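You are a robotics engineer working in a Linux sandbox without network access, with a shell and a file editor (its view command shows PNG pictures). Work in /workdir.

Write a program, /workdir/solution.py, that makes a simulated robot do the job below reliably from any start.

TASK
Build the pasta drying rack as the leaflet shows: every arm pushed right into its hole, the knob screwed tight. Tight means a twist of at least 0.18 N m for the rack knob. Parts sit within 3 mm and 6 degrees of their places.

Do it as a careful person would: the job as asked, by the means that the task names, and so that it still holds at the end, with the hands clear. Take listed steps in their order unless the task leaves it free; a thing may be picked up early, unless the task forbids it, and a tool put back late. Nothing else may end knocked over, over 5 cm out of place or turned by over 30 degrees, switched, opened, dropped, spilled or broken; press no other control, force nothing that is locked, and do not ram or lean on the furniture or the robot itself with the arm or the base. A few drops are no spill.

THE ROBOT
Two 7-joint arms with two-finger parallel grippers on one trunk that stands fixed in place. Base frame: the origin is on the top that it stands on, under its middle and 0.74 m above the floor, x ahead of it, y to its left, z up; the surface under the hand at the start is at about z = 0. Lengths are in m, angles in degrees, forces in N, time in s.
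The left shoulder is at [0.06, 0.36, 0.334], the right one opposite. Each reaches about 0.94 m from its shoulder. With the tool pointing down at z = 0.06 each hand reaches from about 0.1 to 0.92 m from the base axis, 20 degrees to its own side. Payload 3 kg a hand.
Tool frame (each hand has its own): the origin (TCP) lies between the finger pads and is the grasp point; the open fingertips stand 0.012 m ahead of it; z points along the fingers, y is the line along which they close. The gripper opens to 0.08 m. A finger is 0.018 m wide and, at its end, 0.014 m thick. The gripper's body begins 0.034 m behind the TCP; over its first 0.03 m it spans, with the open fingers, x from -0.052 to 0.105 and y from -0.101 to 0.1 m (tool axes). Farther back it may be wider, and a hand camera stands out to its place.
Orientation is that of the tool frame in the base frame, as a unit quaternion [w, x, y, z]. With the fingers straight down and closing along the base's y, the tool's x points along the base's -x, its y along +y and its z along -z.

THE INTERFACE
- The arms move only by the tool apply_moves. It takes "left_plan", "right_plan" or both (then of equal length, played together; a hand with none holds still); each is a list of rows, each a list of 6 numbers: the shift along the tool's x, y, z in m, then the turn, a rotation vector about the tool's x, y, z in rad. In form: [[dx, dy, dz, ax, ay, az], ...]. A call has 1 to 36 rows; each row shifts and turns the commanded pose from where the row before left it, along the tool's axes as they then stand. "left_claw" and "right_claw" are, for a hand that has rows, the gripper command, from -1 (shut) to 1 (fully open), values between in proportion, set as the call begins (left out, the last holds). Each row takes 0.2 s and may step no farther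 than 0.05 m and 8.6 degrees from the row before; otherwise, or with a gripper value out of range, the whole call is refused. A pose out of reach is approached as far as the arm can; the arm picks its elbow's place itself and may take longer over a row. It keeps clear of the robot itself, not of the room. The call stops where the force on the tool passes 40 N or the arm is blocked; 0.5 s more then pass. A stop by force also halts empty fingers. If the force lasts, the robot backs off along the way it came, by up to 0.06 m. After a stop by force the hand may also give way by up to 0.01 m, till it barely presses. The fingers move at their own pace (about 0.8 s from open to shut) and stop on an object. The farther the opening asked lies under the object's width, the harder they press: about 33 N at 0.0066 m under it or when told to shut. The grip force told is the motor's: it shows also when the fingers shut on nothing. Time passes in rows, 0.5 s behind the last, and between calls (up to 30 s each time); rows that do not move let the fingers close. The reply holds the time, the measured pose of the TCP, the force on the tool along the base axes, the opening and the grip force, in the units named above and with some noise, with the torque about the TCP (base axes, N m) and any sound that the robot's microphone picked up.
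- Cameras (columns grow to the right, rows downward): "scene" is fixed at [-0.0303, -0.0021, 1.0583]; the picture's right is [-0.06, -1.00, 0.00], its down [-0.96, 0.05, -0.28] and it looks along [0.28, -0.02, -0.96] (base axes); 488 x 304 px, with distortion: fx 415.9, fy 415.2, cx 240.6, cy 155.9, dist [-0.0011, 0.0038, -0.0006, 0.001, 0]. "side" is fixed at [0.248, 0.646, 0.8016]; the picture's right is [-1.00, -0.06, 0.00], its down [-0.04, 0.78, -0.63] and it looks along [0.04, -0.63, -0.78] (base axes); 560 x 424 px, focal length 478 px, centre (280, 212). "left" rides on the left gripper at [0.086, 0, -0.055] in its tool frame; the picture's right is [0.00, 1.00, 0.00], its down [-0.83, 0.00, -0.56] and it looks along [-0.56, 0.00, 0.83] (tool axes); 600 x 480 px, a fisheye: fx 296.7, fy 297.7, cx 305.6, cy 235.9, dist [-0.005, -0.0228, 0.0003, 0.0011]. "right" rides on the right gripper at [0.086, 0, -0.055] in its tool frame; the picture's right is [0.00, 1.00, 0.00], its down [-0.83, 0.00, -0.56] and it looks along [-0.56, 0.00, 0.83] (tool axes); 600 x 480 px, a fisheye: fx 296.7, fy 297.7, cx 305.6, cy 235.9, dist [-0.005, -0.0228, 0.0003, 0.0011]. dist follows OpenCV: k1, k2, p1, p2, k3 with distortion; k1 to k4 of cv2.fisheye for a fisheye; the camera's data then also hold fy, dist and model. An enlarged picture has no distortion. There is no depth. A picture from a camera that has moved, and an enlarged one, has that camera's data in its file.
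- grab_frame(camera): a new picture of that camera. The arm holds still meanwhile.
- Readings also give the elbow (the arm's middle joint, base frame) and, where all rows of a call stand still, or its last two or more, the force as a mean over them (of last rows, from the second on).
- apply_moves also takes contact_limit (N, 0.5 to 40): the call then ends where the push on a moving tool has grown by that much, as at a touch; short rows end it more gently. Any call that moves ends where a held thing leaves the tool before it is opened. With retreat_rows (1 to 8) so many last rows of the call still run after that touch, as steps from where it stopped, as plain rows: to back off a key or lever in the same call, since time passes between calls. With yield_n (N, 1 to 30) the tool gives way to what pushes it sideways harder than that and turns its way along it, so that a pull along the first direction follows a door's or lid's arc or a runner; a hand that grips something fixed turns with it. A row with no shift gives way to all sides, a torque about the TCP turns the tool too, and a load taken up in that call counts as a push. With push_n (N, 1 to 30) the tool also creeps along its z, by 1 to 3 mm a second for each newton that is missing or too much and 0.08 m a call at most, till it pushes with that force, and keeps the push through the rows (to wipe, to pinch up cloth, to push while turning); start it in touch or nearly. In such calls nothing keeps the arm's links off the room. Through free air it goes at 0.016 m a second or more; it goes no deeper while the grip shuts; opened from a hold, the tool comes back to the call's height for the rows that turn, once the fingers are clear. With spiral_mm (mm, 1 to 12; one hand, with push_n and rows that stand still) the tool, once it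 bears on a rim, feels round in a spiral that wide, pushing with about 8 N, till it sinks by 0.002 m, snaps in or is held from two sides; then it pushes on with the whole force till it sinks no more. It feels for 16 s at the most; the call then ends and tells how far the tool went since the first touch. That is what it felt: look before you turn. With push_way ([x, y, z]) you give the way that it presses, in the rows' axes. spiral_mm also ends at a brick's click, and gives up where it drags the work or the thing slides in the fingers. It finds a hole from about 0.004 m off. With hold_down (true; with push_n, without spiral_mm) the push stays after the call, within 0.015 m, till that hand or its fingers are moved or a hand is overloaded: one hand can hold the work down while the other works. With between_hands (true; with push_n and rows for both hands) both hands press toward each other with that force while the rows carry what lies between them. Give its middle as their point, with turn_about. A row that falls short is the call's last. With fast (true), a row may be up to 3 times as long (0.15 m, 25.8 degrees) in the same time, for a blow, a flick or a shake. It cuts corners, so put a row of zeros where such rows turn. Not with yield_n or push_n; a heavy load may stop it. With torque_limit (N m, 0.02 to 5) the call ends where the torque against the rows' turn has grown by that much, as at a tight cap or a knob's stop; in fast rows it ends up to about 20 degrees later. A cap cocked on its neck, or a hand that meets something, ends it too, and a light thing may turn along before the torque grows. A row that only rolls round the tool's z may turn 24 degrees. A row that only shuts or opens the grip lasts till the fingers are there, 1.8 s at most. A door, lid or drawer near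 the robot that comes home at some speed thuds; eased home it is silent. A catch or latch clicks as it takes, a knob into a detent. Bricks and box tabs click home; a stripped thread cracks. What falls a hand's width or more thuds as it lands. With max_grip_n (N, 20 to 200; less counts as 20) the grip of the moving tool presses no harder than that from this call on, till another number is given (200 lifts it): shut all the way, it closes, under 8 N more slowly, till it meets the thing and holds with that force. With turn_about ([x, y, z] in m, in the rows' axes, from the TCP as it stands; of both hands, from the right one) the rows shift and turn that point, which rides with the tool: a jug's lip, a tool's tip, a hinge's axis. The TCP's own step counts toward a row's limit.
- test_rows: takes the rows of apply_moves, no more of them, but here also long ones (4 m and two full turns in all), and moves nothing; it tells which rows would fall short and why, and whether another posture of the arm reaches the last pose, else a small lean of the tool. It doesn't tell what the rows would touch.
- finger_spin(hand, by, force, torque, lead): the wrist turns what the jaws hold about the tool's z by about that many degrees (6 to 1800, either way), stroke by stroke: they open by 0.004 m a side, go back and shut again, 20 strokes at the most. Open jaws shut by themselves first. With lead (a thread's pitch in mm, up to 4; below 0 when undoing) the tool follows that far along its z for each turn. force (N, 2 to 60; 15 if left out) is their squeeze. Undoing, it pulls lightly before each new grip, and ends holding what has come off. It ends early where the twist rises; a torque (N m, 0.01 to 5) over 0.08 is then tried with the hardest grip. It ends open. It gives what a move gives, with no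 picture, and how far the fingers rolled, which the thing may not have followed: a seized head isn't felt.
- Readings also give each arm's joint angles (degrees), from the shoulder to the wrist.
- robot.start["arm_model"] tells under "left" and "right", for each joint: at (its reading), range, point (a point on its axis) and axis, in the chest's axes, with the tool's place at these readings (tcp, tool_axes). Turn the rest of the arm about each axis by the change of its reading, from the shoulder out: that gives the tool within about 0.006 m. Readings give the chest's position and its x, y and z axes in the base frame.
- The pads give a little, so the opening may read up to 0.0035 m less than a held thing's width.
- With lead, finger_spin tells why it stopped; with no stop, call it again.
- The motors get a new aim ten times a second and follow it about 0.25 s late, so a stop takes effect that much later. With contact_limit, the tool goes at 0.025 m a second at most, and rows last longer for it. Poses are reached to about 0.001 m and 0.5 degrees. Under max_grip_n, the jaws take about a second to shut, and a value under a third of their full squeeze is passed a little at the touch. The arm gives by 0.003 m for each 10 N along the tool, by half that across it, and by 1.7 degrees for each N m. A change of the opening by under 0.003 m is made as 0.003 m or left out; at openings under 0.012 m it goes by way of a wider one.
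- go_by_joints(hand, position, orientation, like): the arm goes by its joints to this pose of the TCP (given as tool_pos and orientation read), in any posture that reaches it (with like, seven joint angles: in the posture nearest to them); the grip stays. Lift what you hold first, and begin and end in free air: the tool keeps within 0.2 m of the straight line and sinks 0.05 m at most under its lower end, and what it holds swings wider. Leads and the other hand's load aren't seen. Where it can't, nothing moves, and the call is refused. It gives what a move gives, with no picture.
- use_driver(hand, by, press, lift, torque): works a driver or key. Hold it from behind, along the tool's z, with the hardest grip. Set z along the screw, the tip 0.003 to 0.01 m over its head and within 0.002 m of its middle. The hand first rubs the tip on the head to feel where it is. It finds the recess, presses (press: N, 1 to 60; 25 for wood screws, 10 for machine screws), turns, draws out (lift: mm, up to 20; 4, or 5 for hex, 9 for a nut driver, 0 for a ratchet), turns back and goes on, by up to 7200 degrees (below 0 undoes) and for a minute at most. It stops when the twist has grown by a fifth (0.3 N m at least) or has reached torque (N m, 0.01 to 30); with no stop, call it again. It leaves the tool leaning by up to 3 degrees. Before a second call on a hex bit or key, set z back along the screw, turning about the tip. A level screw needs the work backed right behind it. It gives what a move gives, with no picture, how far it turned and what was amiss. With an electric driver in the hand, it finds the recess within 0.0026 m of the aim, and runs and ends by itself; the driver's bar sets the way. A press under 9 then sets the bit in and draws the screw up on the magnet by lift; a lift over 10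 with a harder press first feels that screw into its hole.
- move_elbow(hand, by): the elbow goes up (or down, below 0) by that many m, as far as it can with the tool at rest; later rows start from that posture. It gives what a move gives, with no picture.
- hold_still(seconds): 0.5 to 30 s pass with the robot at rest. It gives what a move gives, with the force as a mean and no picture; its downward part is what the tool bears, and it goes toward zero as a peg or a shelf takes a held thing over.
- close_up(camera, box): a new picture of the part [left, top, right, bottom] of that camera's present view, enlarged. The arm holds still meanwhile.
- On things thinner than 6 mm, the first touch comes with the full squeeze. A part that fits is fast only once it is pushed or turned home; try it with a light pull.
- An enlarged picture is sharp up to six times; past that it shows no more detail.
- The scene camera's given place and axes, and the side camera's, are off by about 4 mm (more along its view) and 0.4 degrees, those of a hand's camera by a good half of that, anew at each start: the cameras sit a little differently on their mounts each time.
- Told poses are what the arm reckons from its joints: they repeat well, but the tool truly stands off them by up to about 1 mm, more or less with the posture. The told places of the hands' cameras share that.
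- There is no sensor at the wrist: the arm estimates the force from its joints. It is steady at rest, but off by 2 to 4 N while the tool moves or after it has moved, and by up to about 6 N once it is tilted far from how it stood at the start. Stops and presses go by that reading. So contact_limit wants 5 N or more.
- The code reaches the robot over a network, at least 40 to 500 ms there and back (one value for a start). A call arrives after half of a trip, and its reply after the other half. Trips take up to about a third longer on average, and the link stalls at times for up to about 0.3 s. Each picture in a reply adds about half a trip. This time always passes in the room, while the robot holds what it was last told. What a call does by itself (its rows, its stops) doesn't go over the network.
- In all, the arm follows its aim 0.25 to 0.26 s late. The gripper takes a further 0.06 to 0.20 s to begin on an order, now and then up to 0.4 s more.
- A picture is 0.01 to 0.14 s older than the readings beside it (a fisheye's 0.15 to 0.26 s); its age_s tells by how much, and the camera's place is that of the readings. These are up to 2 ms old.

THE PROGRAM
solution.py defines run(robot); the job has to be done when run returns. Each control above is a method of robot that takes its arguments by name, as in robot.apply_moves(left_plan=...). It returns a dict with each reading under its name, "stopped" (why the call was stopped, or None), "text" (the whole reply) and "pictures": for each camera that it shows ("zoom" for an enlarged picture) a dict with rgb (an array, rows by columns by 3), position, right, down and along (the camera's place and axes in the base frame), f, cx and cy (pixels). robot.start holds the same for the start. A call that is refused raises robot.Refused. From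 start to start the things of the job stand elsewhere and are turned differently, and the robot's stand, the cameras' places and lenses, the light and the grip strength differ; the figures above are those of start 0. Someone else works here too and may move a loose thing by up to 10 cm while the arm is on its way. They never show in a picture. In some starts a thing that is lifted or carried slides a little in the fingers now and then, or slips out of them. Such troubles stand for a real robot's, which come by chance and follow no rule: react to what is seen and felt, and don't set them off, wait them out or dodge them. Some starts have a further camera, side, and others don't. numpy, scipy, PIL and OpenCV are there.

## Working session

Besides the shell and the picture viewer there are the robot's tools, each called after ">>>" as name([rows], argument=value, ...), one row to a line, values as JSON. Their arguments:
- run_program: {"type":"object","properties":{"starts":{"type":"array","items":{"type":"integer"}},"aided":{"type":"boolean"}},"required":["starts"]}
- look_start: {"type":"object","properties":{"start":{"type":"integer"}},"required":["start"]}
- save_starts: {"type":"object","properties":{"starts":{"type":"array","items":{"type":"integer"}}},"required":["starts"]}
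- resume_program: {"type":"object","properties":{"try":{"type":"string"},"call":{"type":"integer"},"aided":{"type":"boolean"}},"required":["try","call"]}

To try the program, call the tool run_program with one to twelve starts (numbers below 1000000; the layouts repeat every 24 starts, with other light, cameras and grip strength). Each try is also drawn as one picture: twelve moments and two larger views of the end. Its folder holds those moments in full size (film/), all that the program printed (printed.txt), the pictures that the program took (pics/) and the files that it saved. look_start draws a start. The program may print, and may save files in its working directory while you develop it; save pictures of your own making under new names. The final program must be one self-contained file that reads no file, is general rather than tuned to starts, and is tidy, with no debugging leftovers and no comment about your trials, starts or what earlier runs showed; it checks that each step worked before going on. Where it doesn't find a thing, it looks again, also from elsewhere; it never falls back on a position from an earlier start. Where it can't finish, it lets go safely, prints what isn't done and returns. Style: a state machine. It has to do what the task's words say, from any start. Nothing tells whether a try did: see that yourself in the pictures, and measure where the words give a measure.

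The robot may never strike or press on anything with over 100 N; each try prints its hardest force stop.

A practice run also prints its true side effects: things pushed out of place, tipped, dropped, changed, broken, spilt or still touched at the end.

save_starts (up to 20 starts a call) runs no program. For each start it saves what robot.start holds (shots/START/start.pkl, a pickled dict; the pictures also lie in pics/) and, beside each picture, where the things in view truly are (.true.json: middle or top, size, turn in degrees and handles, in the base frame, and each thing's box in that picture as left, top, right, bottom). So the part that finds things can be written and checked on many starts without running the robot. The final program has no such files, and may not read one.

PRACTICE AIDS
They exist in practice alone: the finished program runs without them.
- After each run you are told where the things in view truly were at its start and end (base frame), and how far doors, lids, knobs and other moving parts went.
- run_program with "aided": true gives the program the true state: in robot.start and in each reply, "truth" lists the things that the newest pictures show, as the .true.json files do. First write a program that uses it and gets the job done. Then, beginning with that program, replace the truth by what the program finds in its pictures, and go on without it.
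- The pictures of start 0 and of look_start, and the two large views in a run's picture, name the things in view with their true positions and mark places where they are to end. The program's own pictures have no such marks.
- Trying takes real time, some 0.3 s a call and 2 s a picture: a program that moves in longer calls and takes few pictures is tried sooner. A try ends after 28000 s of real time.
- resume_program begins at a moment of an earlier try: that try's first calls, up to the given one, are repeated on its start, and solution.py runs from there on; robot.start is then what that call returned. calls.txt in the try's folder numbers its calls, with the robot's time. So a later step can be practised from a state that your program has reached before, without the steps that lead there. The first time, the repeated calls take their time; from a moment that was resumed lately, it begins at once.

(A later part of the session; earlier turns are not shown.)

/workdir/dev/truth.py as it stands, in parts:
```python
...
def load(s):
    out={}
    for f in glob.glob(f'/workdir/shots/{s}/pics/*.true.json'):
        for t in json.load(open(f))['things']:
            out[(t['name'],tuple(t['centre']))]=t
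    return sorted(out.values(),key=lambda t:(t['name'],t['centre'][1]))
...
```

```bash
cd /workdir && cat dev/hook.py dev/build.sh dev/fitvis.py dev/layout.py dev/show.py dev/mod.py py; cat /tmp/t15.py
```

```text
import time as _time, json as _json, os as _os
_log = open('log.txt', 'w'); _t0 = _time.time(); _n = [0]; _job = [None]; _truth = [[]]
def _say(*a):
    print(f"{_time.time()-_t0:5.0f} {_job[0].body.reading['time']:6.1f} c{_n[0]}", *a, file=_log, flush=True)
def _mm(v): return np.round(np.asarray(v) * 1000, 1).tolist()
class _Spy:
    def __init__(self, robot): self.r = robot; self.start = robot.start; self.Refused = robot.Refused
    def __getattr__(self, name):
        f = getattr(self.r, name)
        def call(**k):
            try: out = f(**k)
            except self.Refused as e:
                _say('REFUSED', name, str(e)[:300]); raise
            _n[0] += 1
            if out.get('truth'): _truth[0] = out['truth']
            if out.get('stopped'): _say('STOP', name, out['stopped'][:200])
            if name == 'finger_spin': _say('SPIN', out['text'][:600].replace('\n', ' | '))
            for line in out.get('text', '').split('\n'):
                if 'sound' in line.lower() or 'heard' in line.lower(): _say('SOUND', line[:200])
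            return out
        return call
def _draw(fit, tag):
    ims = []
    for p in fit.pictures:
        im = (255 * (p.rgb / 255.0) ** 0.7).astype(np.uint8).copy()
        t = Trace(p, fit.shape, fit.pose, np.eye(3), fit.others)
        if len(t.points):
            miss, clear = p.edges.nearest(t.pixels, t.normals, 2)
            for (u, v), a, c in zip(t.pixels, miss, clear):
                cv2.circle(im, (int(u * 16), int(v * 16)), 20, (0, 255, 255) if c > 0.4 and abs(a) < 1.5 else (255, 0, 255), -1, cv2.LINE_AA, 4)
        ims.append(cv2.resize(im, (600, 600)))
    cv2.imwrite(f'f{_n[0]:04d}_{tag}.jpg', np.hstack(ims)[..., ::-1])
_refine = Fit.refine
def _logged(self):
    import sys
    out = _refine(self); f = sys._getframe(1)
    if f.f_code.co_name == 'search': f = f.f_back
    who = f.f_code.co_name
    if who != 'find_parts':
        o = self.offset(); tr = ''
        if _truth[0]:
            t = min(_truth[0], key=lambda t: np.linalg.norm((np.array(t['centre']) - (self.pose.p if self.shape.top < 0.2 else self.pose.p + 0.141 * UP))))
            tr = f"true {t['name'][-9:]} {_mm(self.pose.p - t['centre'])} yaw {t['yaw']} tilt {t['tilt']}"
        _say(f'  fit {who} q{self.quality:.2f} s{self.seen:.2f} p{_mm(self.pose.p)} d{_mm(o[:3])} {np.degrees(o[3:]).round(1).tolist()} yaw{np.degrees(bearing(self.pose.x)):.1f}', tr)
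        _draw(self, who)
    return out
Fit.refine = _logged
def _wrap(cls, name, fmt):
    f = getattr(cls, name)
    def g(self, *a, **k):
        try: out = f(self, *a, **k)
        except Setback as e:
            if cls is Job: _say('SETBACK', name, e)
            raise
        fmt(self, a, out); return out
    setattr(cls, name, g)
def _parts(j): return ' '.join(f"{p.kind.name[:3]}({p.pose.p[0]:.3f},{p.pose.p[1]:.3f},{p.pose.p[2]*1e3:.0f},q{p.quality:.2f})" for p in j.bench.parts)
def _state(name):
    def fmt(j, a, out):
        extra = ''
        if name == 'choose' and out is State.PICK:
            e = j.errand; extra = f"{e.part.kind.name} {_mm(e.part.pose.p)} {e.reach.hand} {e.then.name} {e.hole} score {e.score:.2f} q{np.degrees(e.reach.posture).round().tolist()}"
        if name == 'search': extra = _parts(j)
        if name == 'survey': r = j.bench.room; extra = f'{r.front:.3f} {r.right:.3f} {r.left:.3f} {r.leaflet}'
        if name == 'calibrate': extra = str({h: (_mm(j.body.correction[h].p), np.degrees(rotvec(j.body.correction[h].R)).round(2).tolist()) for h in HANDS}) + f' yaw {np.degrees(bearing(j.bench.rack.pose.x)):.1f}'
        _say(name.upper(), '->', out.name, extra)
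    return fmt
for _s in State:
    if _s is not State.END: _wrap(Job, _s.name.lower(), _state(_s.name.lower()))
_wrap(Worker, 'feel', lambda w, a, out: _say('  feel left', round(out * 1000, 1), 'F', w.body.force(w.hand).tolist(), 'off', _mm(w.tool.p - a[0].p)))
_wrap(Worker, 'shut', lambda w, a, out: _say('  shut', w.body.opening(w.hand)))
_wrap(Worker, 'travel', lambda w, a, out: _say('  at', w.hand, f'{a[0].score:.2f}', _mm(w.tool.p), 'dq', np.degrees(np.abs(w.body.joints(w.hand) - a[0].posture).max()).round()))
def run(robot):
    j = _job[0] = Job(_Spy(robot))
    _pre = globals().get('_prepare')
    if _pre: _pre(j)
    j.run()
    if j.bench: cv2.imwrite('bare.png', j.bench.bare.astype(np.uint8) * 255)
#!/bin/bash
# build.sh [extra files]: joins src/ (and the extra files) into solution.py
cd /workdir
python3 - "$@" <<'P'
import glob,sys
files=sorted(glob.glob('src/*.py'))+sys.argv[1:]
parts=[open(f).read().strip('\n') for f in files]
out=parts[0]+'\n\n'+parts[1]+'\n\n\n'+'\n\n\n'.join(parts[2:])+'\n'
open('solution.py','w').write(out)
P
python3 -m py_compile solution.py
import sys; sys.path.insert(0,'/workdir/dev')
import mod,vis,cv2,numpy as np,time
np.set_printoptions(precision=4,suppress=True,linewidth=200)
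m=mod.load()
def pic(f,corr=None,bl=None): return m.Picture(vis.loadpic(f),corr,bl)
def draw(p,shape,pose,others=None,k=1.5,gain=None,im=None,col=None):
    if im is None:
        im=p.rgb.astype(np.float32)
        if gain: im=255*(im/255)**gain
        im=cv2.resize(im.astype(np.uint8),None,fx=k,fy=k,interpolation=cv2.INTER_CUBIC)
    t=m.Trace(p,shape,pose,np.eye(3),others)
    if len(t.points):
      miss,clear=p.edges.nearest(t.pixels,t.normals,2)
      for (u,v),a,c in zip(t.pixels,miss,clear):
        cv2.circle(im,(int(((u+.5)*k-.5)*16),int(((v+.5)*k-.5)*16)),20,col or ((0,255,255) if c>0.4 and abs(a)<1.5 else (255,0,255)),-1,cv2.LINE_AA,4)
    return im
def sheet(ims,cols,out='/workdir/dev/v.png',size=None,labels=None):
    if size: ims=[cv2.resize(i,None,fx=size/max(i.shape[:2]),fy=size/max(i.shape[:2]),interpolation=cv2.INTER_AREA) for i in ims]
    hh=max(i.shape[0] for i in ims); ww=max(i.shape[1] for i in ims)
    ims=[cv2.copyMakeBorder(np.ascontiguousarray(i),0,hh-i.shape[0],0,ww-i.shape[1],0) for i in ims]
    for i,l in zip(ims,labels or []): cv2.putText(i,str(l),(4,16),0,0.5,(255,255,0),1)
    while len(ims)%cols: ims.append(np.zeros_like(ims[0]))
    vis.save(out,np.vstack([np.hstack(ims[i:i+cols]) for i in range(0,len(ims),cols)]))
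def lines(p):
    L=p.edges.lines; a=np.arctan2(L[...,1],L[...,0]); s=np.linalg.norm(L,axis=2)
    return cv2.cvtColor(np.dstack([(a/np.pi*90)%180,0*a+160,s*255]).astype(np.uint8),cv2.COLOR_HSV2RGB)
def ang(pose): return np.degrees(m.rotvec(pose.R))
from fitvis import *
import truth,pickle,types
KIND={'green rack hub':m.GREEN,'white rack hub':m.WHITE,'red rack hub':m.RED,'rack spacer':m.SPACER,'rack arm':m.ARM}
def load(s):
    st=pickle.load(open(f'/workdir/shots/{s}/start.pkl','rb')); b=m.Body(types.SimpleNamespace(start=st))
    T=truth.load(s); parts=[]
    for t in T:
        if 'stand' in t['name']: rack=m.Rack(m.Pose(m.flat(t['centre']),m.rot(np.radians(t['yaw'])*m.UP)))
        elif t['name']=='rack arm': parts.append(m.Part(m.ARM,m.Pose(t['centre'],m.axes(m.heading(np.radians(t['yaw'])),m.UP))))
        else: parts.append(m.Part(KIND[t['name']],m.Pose(t['centre'],m.rot(np.radians(t['yaw'])*m.UP))))
    A=[p for p in parts if p.kind is m.ARM]
    Ls=[p for p in A if p.pose.p[1]>rack.pose.p[1]]; Rs=[p for p in A if p.pose.p[1]<rack.pose.p[1]]
    if not Rs: Rs=[m.Part(m.ARM,Ls[0].pose.shifted([0,-0.44-Ls[0].pose.p[1]-0.04*k,0])) for k in range(6)]; parts+=Rs
    first=max(Rs,key=lambda p:p.pose.p[1]).pose.p
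    if len(Ls)<6: parts.append(m.Part(m.ARM,min(Ls,key=lambda p:p.pose.p[1]).pose.shifted([0,-0.04,0])))
    if len(Rs)<6: parts.append(m.Part(m.ARM,min(Rs,key=lambda p:p.pose.p[1]).pose.shifted([0,-0.04,0])))
    parts.append(m.Part(m.KNOB,m.Pose((first[0]-0.14,first[1]-0.185,0.025))))
    room=m.Room.__new__(m.Room); room.front=0.69; room.right=min(p.pose.p[1] for p in parts)-0.15; room.right=min(room.right,-0.575)
    room.solids=m.Obstacles(planes=[(m.UP,0.0),(-m.heading(0),-room.front),(m.heading(np.pi/2),room.right)])+room._overhang(0.25,0.72)+room._overhang(0.12,0.58)+m.POLE+room._easel(0.47 if first[0]<0.35 else 0.51,rack.pose.p[1]-0.3,rack.pose.p[1]+0.15)
    return b,room,rack,parts
from fitvis import *
import sys,glob
d=sys.argv[1]; size=int(sys.argv[2]); ims=[];L=[]
for a in sys.argv[3:]:
    for f in sorted(glob.glob(f'/workdir/runs/{d}/{a}')):
        im=cv2.imread(f)[...,::-1]
        parts=[im[:,k:k+600] for k in range(0,im.shape[1],600)] if f.endswith('jpg') and '/f0' in f or '/f1' in f else [im]
        ims+=parts; L+=[f.split('/')[-1][:22]]*len(parts)
sheet(ims,min(len(ims),max(1,1500//size)),size=size,labels=L)
import glob,sys,types
def load(pattern='/workdir/src/*.py'):
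    m=types.ModuleType('sol'); sys.modules['sol']=m
    for f in sorted(glob.glob(pattern)): exec(compile(open(f).read(),f,'exec'),m.__dict__)
    return m
#!/bin/bash
cd /workdir; OMP_NUM_THREADS=1 OPENBLAS_NUM_THREADS=1 PYTHONPATH=/workdir/dev:$PYTHONPATH exec python3 "$@"
from fitvis import *
fits=[]
for k,(a,c) in enumerate([(14,15),(19,20),(24,25),(33,34),(38,39),(43,44)]):
    P=[pic(f'/workdir/runs/020_start19/pics/{n:03d}_zoom.png') for n in (a,c)]
    fits.append(m.Fit(P,m.ROUND_STAND,m.Pose((0.29,-0.016,0)),(0.007,0.007,0.005,0.005,0.005,0)).search())
t=time.time(); yaw=m.best_spin(fits,m.STAND); print(np.degrees(yaw),time.time()-t)
for f in fits:
    g=m.Fit(f.pictures,m.STAND,m.spun(f.pose,yaw),(0.0003,0.0003,0.0003,0.001,0.001,0.05)).refine(); print(round(g.quality,2),np.degrees(m.bearing(g.pose.x)).round(2),np.degrees(g.covariance[5,5]**.5).round(2))
import layout,truth
b,room,rack,parts=layout.load(19); ims=[]
import glob
for f in sorted(glob.glob('/workdir/runs/020_start19/pics/*_zoom.png'))[15:23]:
    p=pic(f); o=m.Overhead(p,room); kind,poses,spread,count=m.USUAL_RESTS[3]; im=None; bad=0
    for sc,g in o.guesses(kind.rough,poses,count):
        F=m.Fit([p],kind.rough,g,spread,g.R).search(480)
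        if F.quality>0.58 and F.seen>0.92:
            near=min(parts,key=lambda q:np.linalg.norm(q.pose.p-F.pose.p)); e=(F.pose.p-near.pose.p)*1e3
            if np.linalg.norm(e)>9: print(f[-12:],round(float(sc),2),round(F.quality,2),e.round(),((g.p-near.pose.p)*1e3).round()); im=draw(p,kind.rough,F.pose,k=1,gain=0.7,im=im)
    if im is not None: ims.append(im)
sheet(ims[:3],3,size=500)
```

```bash
cd /workdir && ls runs/020_start19 runs/020_start19/film | head -70; cut -c1-260 runs/020_start19/log.txt | head -70; cat dev/truth.py; python3 -c "
import json;print(json.dumps(json.load(open('shots/19/pics/000_scene.true.json'))[:3])[:1500])" 2>&1 | head
```

```text
runs/020_start19:
bare.png
calls.txt
f0008_find_stand.jpg
f0013_calibrate.jpg
f0017_calibrate.jpg
f0021_calibrate.jpg
f0028_calibrate.jpg
f0032_calibrate.jpg
f0036_calibrate.jpg
f0038_measure_stand.jpg
f0065_measure.jpg
f0070_measure_grip.jpg
film
film.png
log.txt
pics
printed.txt
solution.py

runs/020_start19/film:
00_0s.png
01_14s.png
02_19s.png
03_32s.png
04_42s.png
05_53s.png
06_59s.png
07_71s.png
08_82s.png
09_94s.png
10_103s.png
11_113s.png
    9    7.1 c6 SURVEY -> FIND_STAND 0.745 -0.685 0.600 (np.float64(0.5200000000000004), np.float64(-0.21999999999999928), np.float64(0.13000000000000098))
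   12    7.1 c8   fit find_stand q0.86 s0.80 p[286.6, -15.8, 1.0] d[-0.4, 0.3, 1.0] [0.1, 0.0, -0.0] yaw-0.0 true ack stand [-3.4, 0.2, -140.0] yaw -179.0 tilt 0
   12    7.1 c8 FIND_STAND -> CALIBRATE 
   19   15.3 c11   at left 0.95 [287.2, -15.8, 360.1] dq 2.0
   22   15.3 c13   fit calibrate q0.80 s1.00 p[293.7, -14.4, 1.4] d[7.1, 1.4, 1.4] [0.2, -0.1, -0.0] yaw-0.0 true ack stand [3.7, 1.6, -139.6] yaw -179.0 tilt 0
   22   15.3 c13   fit calibrate q0.79 s1.00 p[293.7, -14.4, 1.4] d[0.0, -0.0, -0.0] [0.0, -0.0, 0.5] yaw-2.0 true ack stand [3.7, 1.6, -139.6] yaw -179.0 tilt 0
   26   20.8 c15   at left 0.96 [285.8, -15.8, 360.7] dq 3.0
   28   20.8 c17   fit calibrate q0.83 s1.00 p[288.6, -11.6, 1.4] d[2.0, 4.2, 1.4] [0.1, 0.2, -0.0] yaw0.0 true ack stand [-1.4, 4.4, -139.6] yaw -179.0 tilt 0
   29   20.8 c17   fit calibrate q0.81 s1.00 p[288.6, -11.6, 1.4] d[0.0, -0.0, -0.0] [0.0, 0.0, 0.1] yaw-2.4 true ack stand [-1.4, 4.4, -139.6] yaw -179.0 tilt 0
   33   26.1 c19   at left 0.96 [286.8, -15.6, 360.1] dq 2.0
   36   26.1 c21   fit calibrate q0.85 s1.00 p[284.6, -15.7, 1.1] d[-2.0, 0.1, 1.1] [-0.1, 0.2, -0.0] yaw-0.0 true ack stand [-5.4, 0.3, -139.9] yaw -179.0 tilt 0
   36   26.1 c21   fit calibrate q0.81 s1.00 p[284.6, -15.7, 1.2] d[-0.0, 0.0, 0.0] [-0.0, -0.0, -0.5] yaw2.0 true ack stand [-5.4, 0.3, -139.8] yaw -179.0 tilt 0
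   45   37.2 c26   at right 0.93 [286.9, -16.5, 359.2] dq 1.0
   48   37.2 c28   fit calibrate q0.88 s1.00 p[291.2, -18.0, -1.4] d[4.6, -2.2, -1.4] [0.2, 0.3, -0.0] yaw0.0 true ack stand [1.2, -2.0, -142.4] yaw -179.0 tilt 0
   48   37.2 c28   fit calibrate q0.85 s1.00 p[291.2, -17.9, -1.3] d[0.0, 0.1, 0.0] [-0.0, -0.0, -0.9] yaw-0.9 true ack stand [1.2, -1.9, -142.3] yaw -179.0 tilt 0
   52   42.5 c30   at right 0.96 [287.1, -16.0, 359.7] dq 1.0
   55   42.5 c32   fit calibrate q0.84 s1.00 p[292.0, -16.1, -1.4] d[5.4, -0.3, -1.4] [-0.2, 0.2, -0.0] yaw-0.0 true ack stand [2.0, -0.1, -142.4] yaw -179.0 tilt 0
   55   42.5 c32   fit calibrate q0.78 s1.00 p[292.0, -16.0, -1.4] d[-0.0, 0.0, -0.0] [0.0, -0.0, -0.1] yaw-2.6 true ack stand [2.0, -0.0, -142.4] yaw -179.0 tilt 0
   58   47.8 c34   at right 0.96 [286.5, -15.6, 360.2] dq 1.0
   61   47.8 c36   fit calibrate q0.80 s1.00 p[290.2, -14.9, -1.4] d[3.6, 0.9, -1.4] [-0.3, -0.3, 0.0] yaw0.0 true ack stand [0.2, 1.1, -142.4] yaw -179.0 tilt 0
   61   47.8 c36   fit calibrate q0.80 s1.00 p[290.2, -14.9, -1.4] d[-0.0, 0.0, -0.0] [0.0, -0.0, -0.8] yaw-3.3 true ack stand [0.2, 1.1, -142.4] yaw -179.0 tilt 0
   64   47.8 c38   fit measure_stand q0.80 s1.00 p[290.4, -16.7, -0.2] d[3.8, -0.9, -0.2] [0.0, -0.0, -0.1] yaw-2.3 true ack stand [0.4, -0.7, -141.2] yaw -179.0 tilt 0
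   64   47.8 c38 CALIBRATE -> SEARCH {'left': ([-2.1, 1.6, 3.0], [-0.2, 0.01, 0.09]), 'right': ([1.2, -2.9, -2.9], [-0.35, -0.01, -0.05])} yaw -2.3
   67   53.3 c40   at right 0.84 [254.7, 70.6, 390.6] dq 3.0
   77   60.5 c43   at right 0.93 [339.2, -155.4, 389.8] dq 0.0
   85   66.5 c46   at right 0.93 [480.0, -204.9, 389.8] dq 1.0
   92   71.9 c49   at right 0.88 [479.9, -15.1, 390.0] dq 1.0
  100   77.6 c52   at right 0.84 [325.2, 189.7, 390.6] dq 0.0
  108   83.6 c55   at right 0.61 [149.9, 36.0, 389.8] dq 1.0
  115   89.1 c58   at right 0.88 [135.3, -119.9, 390.6] dq 1.0
  124   95.5 c61   at right 0.93 [325.3, -309.4, 390.3] dq 0.0
  128   95.5 c62 SEARCH -> MOVE_STAND arm(0.390,0.141,25,q1.34) spa(0.251,-0.231,17,q1.35) arm(0.400,-0.314,25,q1.18) arm(0.397,-0.234,23,q1.04) spa(0.361,-0.193,16,q1.28) arm(0.478,-0.270,18,q0.88) arm(0.390,0.180,23,q1.36) arm(0.384,0.226,9,q1.14) red(0.249,
  129   95.5 c62 MOVE_STAND -> CHOOSE 
  130   95.5 c62 CHOOSE -> PICK spacer [360.7, -192.7, 16.1] right SET_DOWN None score 0.70 q[31.0, 5.0, 1.0, 151.0, -6.0, 39.0, -91.0]
  137  104.7 c64   at right 0.70 [374.7, -172.9, 98.0] dq 2.0
  138  104.7 c65   fit measure q0.60 s1.00 p[362.5, -192.6, 17.8] d[1.9, -0.6, 1.5] [0.8, 1.7, -0.0] yaw-4.0 true ck spacer [1.5, -0.6, 1.8] yaw 17.0 tilt 28
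  141  108.6 c67   feel left -0.2 F [1.0, 0.2, 1.6] off [0.4, 0.4, -0.4]
  143  110.0 c68   shut 0.0286
  147  112.2 c70   fit measure_grip q0.59 s0.89 p[377.0, -177.8, 90.3] d[-0.6, -0.2, 0.0] [-0.4, 1.2, 0.2] yaw-3.7 true ck spacer [1.0, -0.8, 1.3] yaw 17.0 tilt 27
  147  112.2 c70 PICK -> SET_DOWN 
  148  112.2 c70 SETBACK set_down there is no bare spot
  148  112.2 c70 RECOVER -> FINISH 
  148  112.2 c70 FINISH -> END 
import json,glob,sys
def load(s):
    out={}
    for f in glob.glob(f'/workdir/shots/{s}/pics/*.true.json'):
        for t in json.load(open(f))['things']:
            out[(t['name'],tuple(t['centre']))]=t
    return sorted(out.values(),key=lambda t:(t['name'],t['centre'][1]))
if __name__=='__main__':
  for s in range(24):
    print('---',s)
    T=load(s)
    for t in T:
        if t['name']!='rack arm': print('  ',t['name'],t['centre'],t['size'],t['yaw'],t['tilt'],t['foot_top_z'],{k:v for k,v in t.items() if k not in('name','centre','size','yaw','tilt','foot_top_z','box')})
    print('   arms',[(t['centre'][0],t['centre'][1],t['yaw']) for t in T if t['name']=='rack arm'])
Traceback (most recent call last):
  File "<string>", line 2, in <module>
    import json;print(json.dumps(json.load(open('shots/19/pics/000_scene.true.json'))[:3])[:1500])
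                                 ~~~~~~~~~~~~~~~~~~~~~~~~~~~~~~~~~~~~~~~~~~~~~~~~~~~~^^^^
KeyError: slice(None, 3, None)
```

View /workdir/runs/020_start19/film.png

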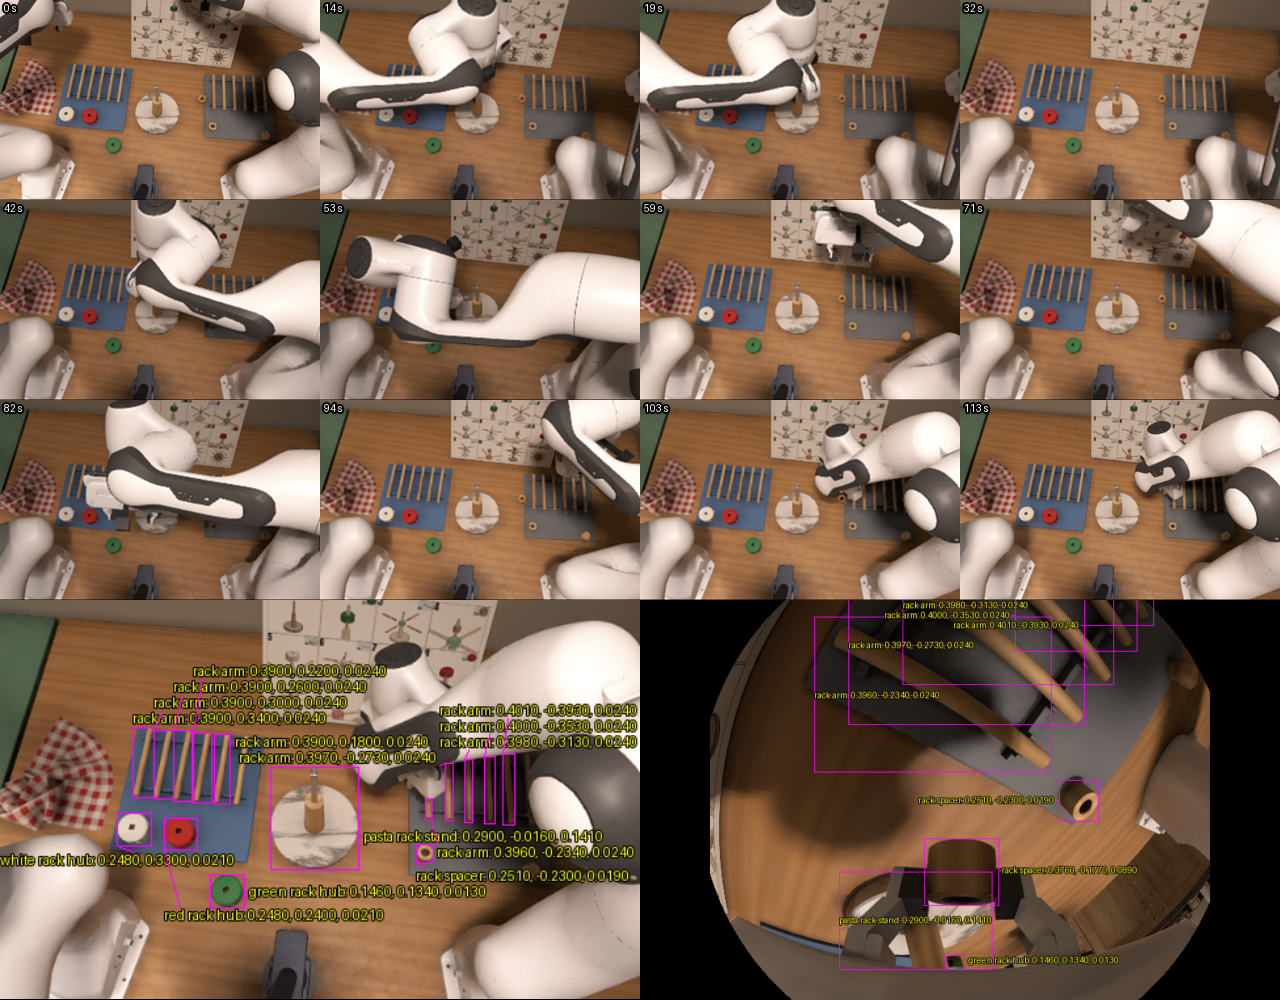

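```bash
cd /workdir && ls runs/020_start19/pics | grep -v json | tr '\n' ' '; ./py dev/show.py 020_start19 500 bare.png 'f0065*' 'f0070*' pics/047_zoom.png pics/05?_zoom.png
```

```text
000_left.png 000_right.png 000_scene.png 000_side.png 006_left.png 007_right.png 008_left.png 009_zoom.png 014_zoom.png 015_zoom.png 019_zoom.png 020_zoom.png 024_zoom.png 025_zoom.png 033_zoom.png 034_zoom.png 038_zoom.png 039_zoom.png 043_zoom.png 044_zoom.png 045_zoom.png 046_zoom.png 050_zoom.png 054_zoom.png 058_zoom.png 062_zoom.png 066_zoom.png 070_zoom.png 074_zoom.png 078_zoom.png 082_zoom.png 088_zoom.png 
```

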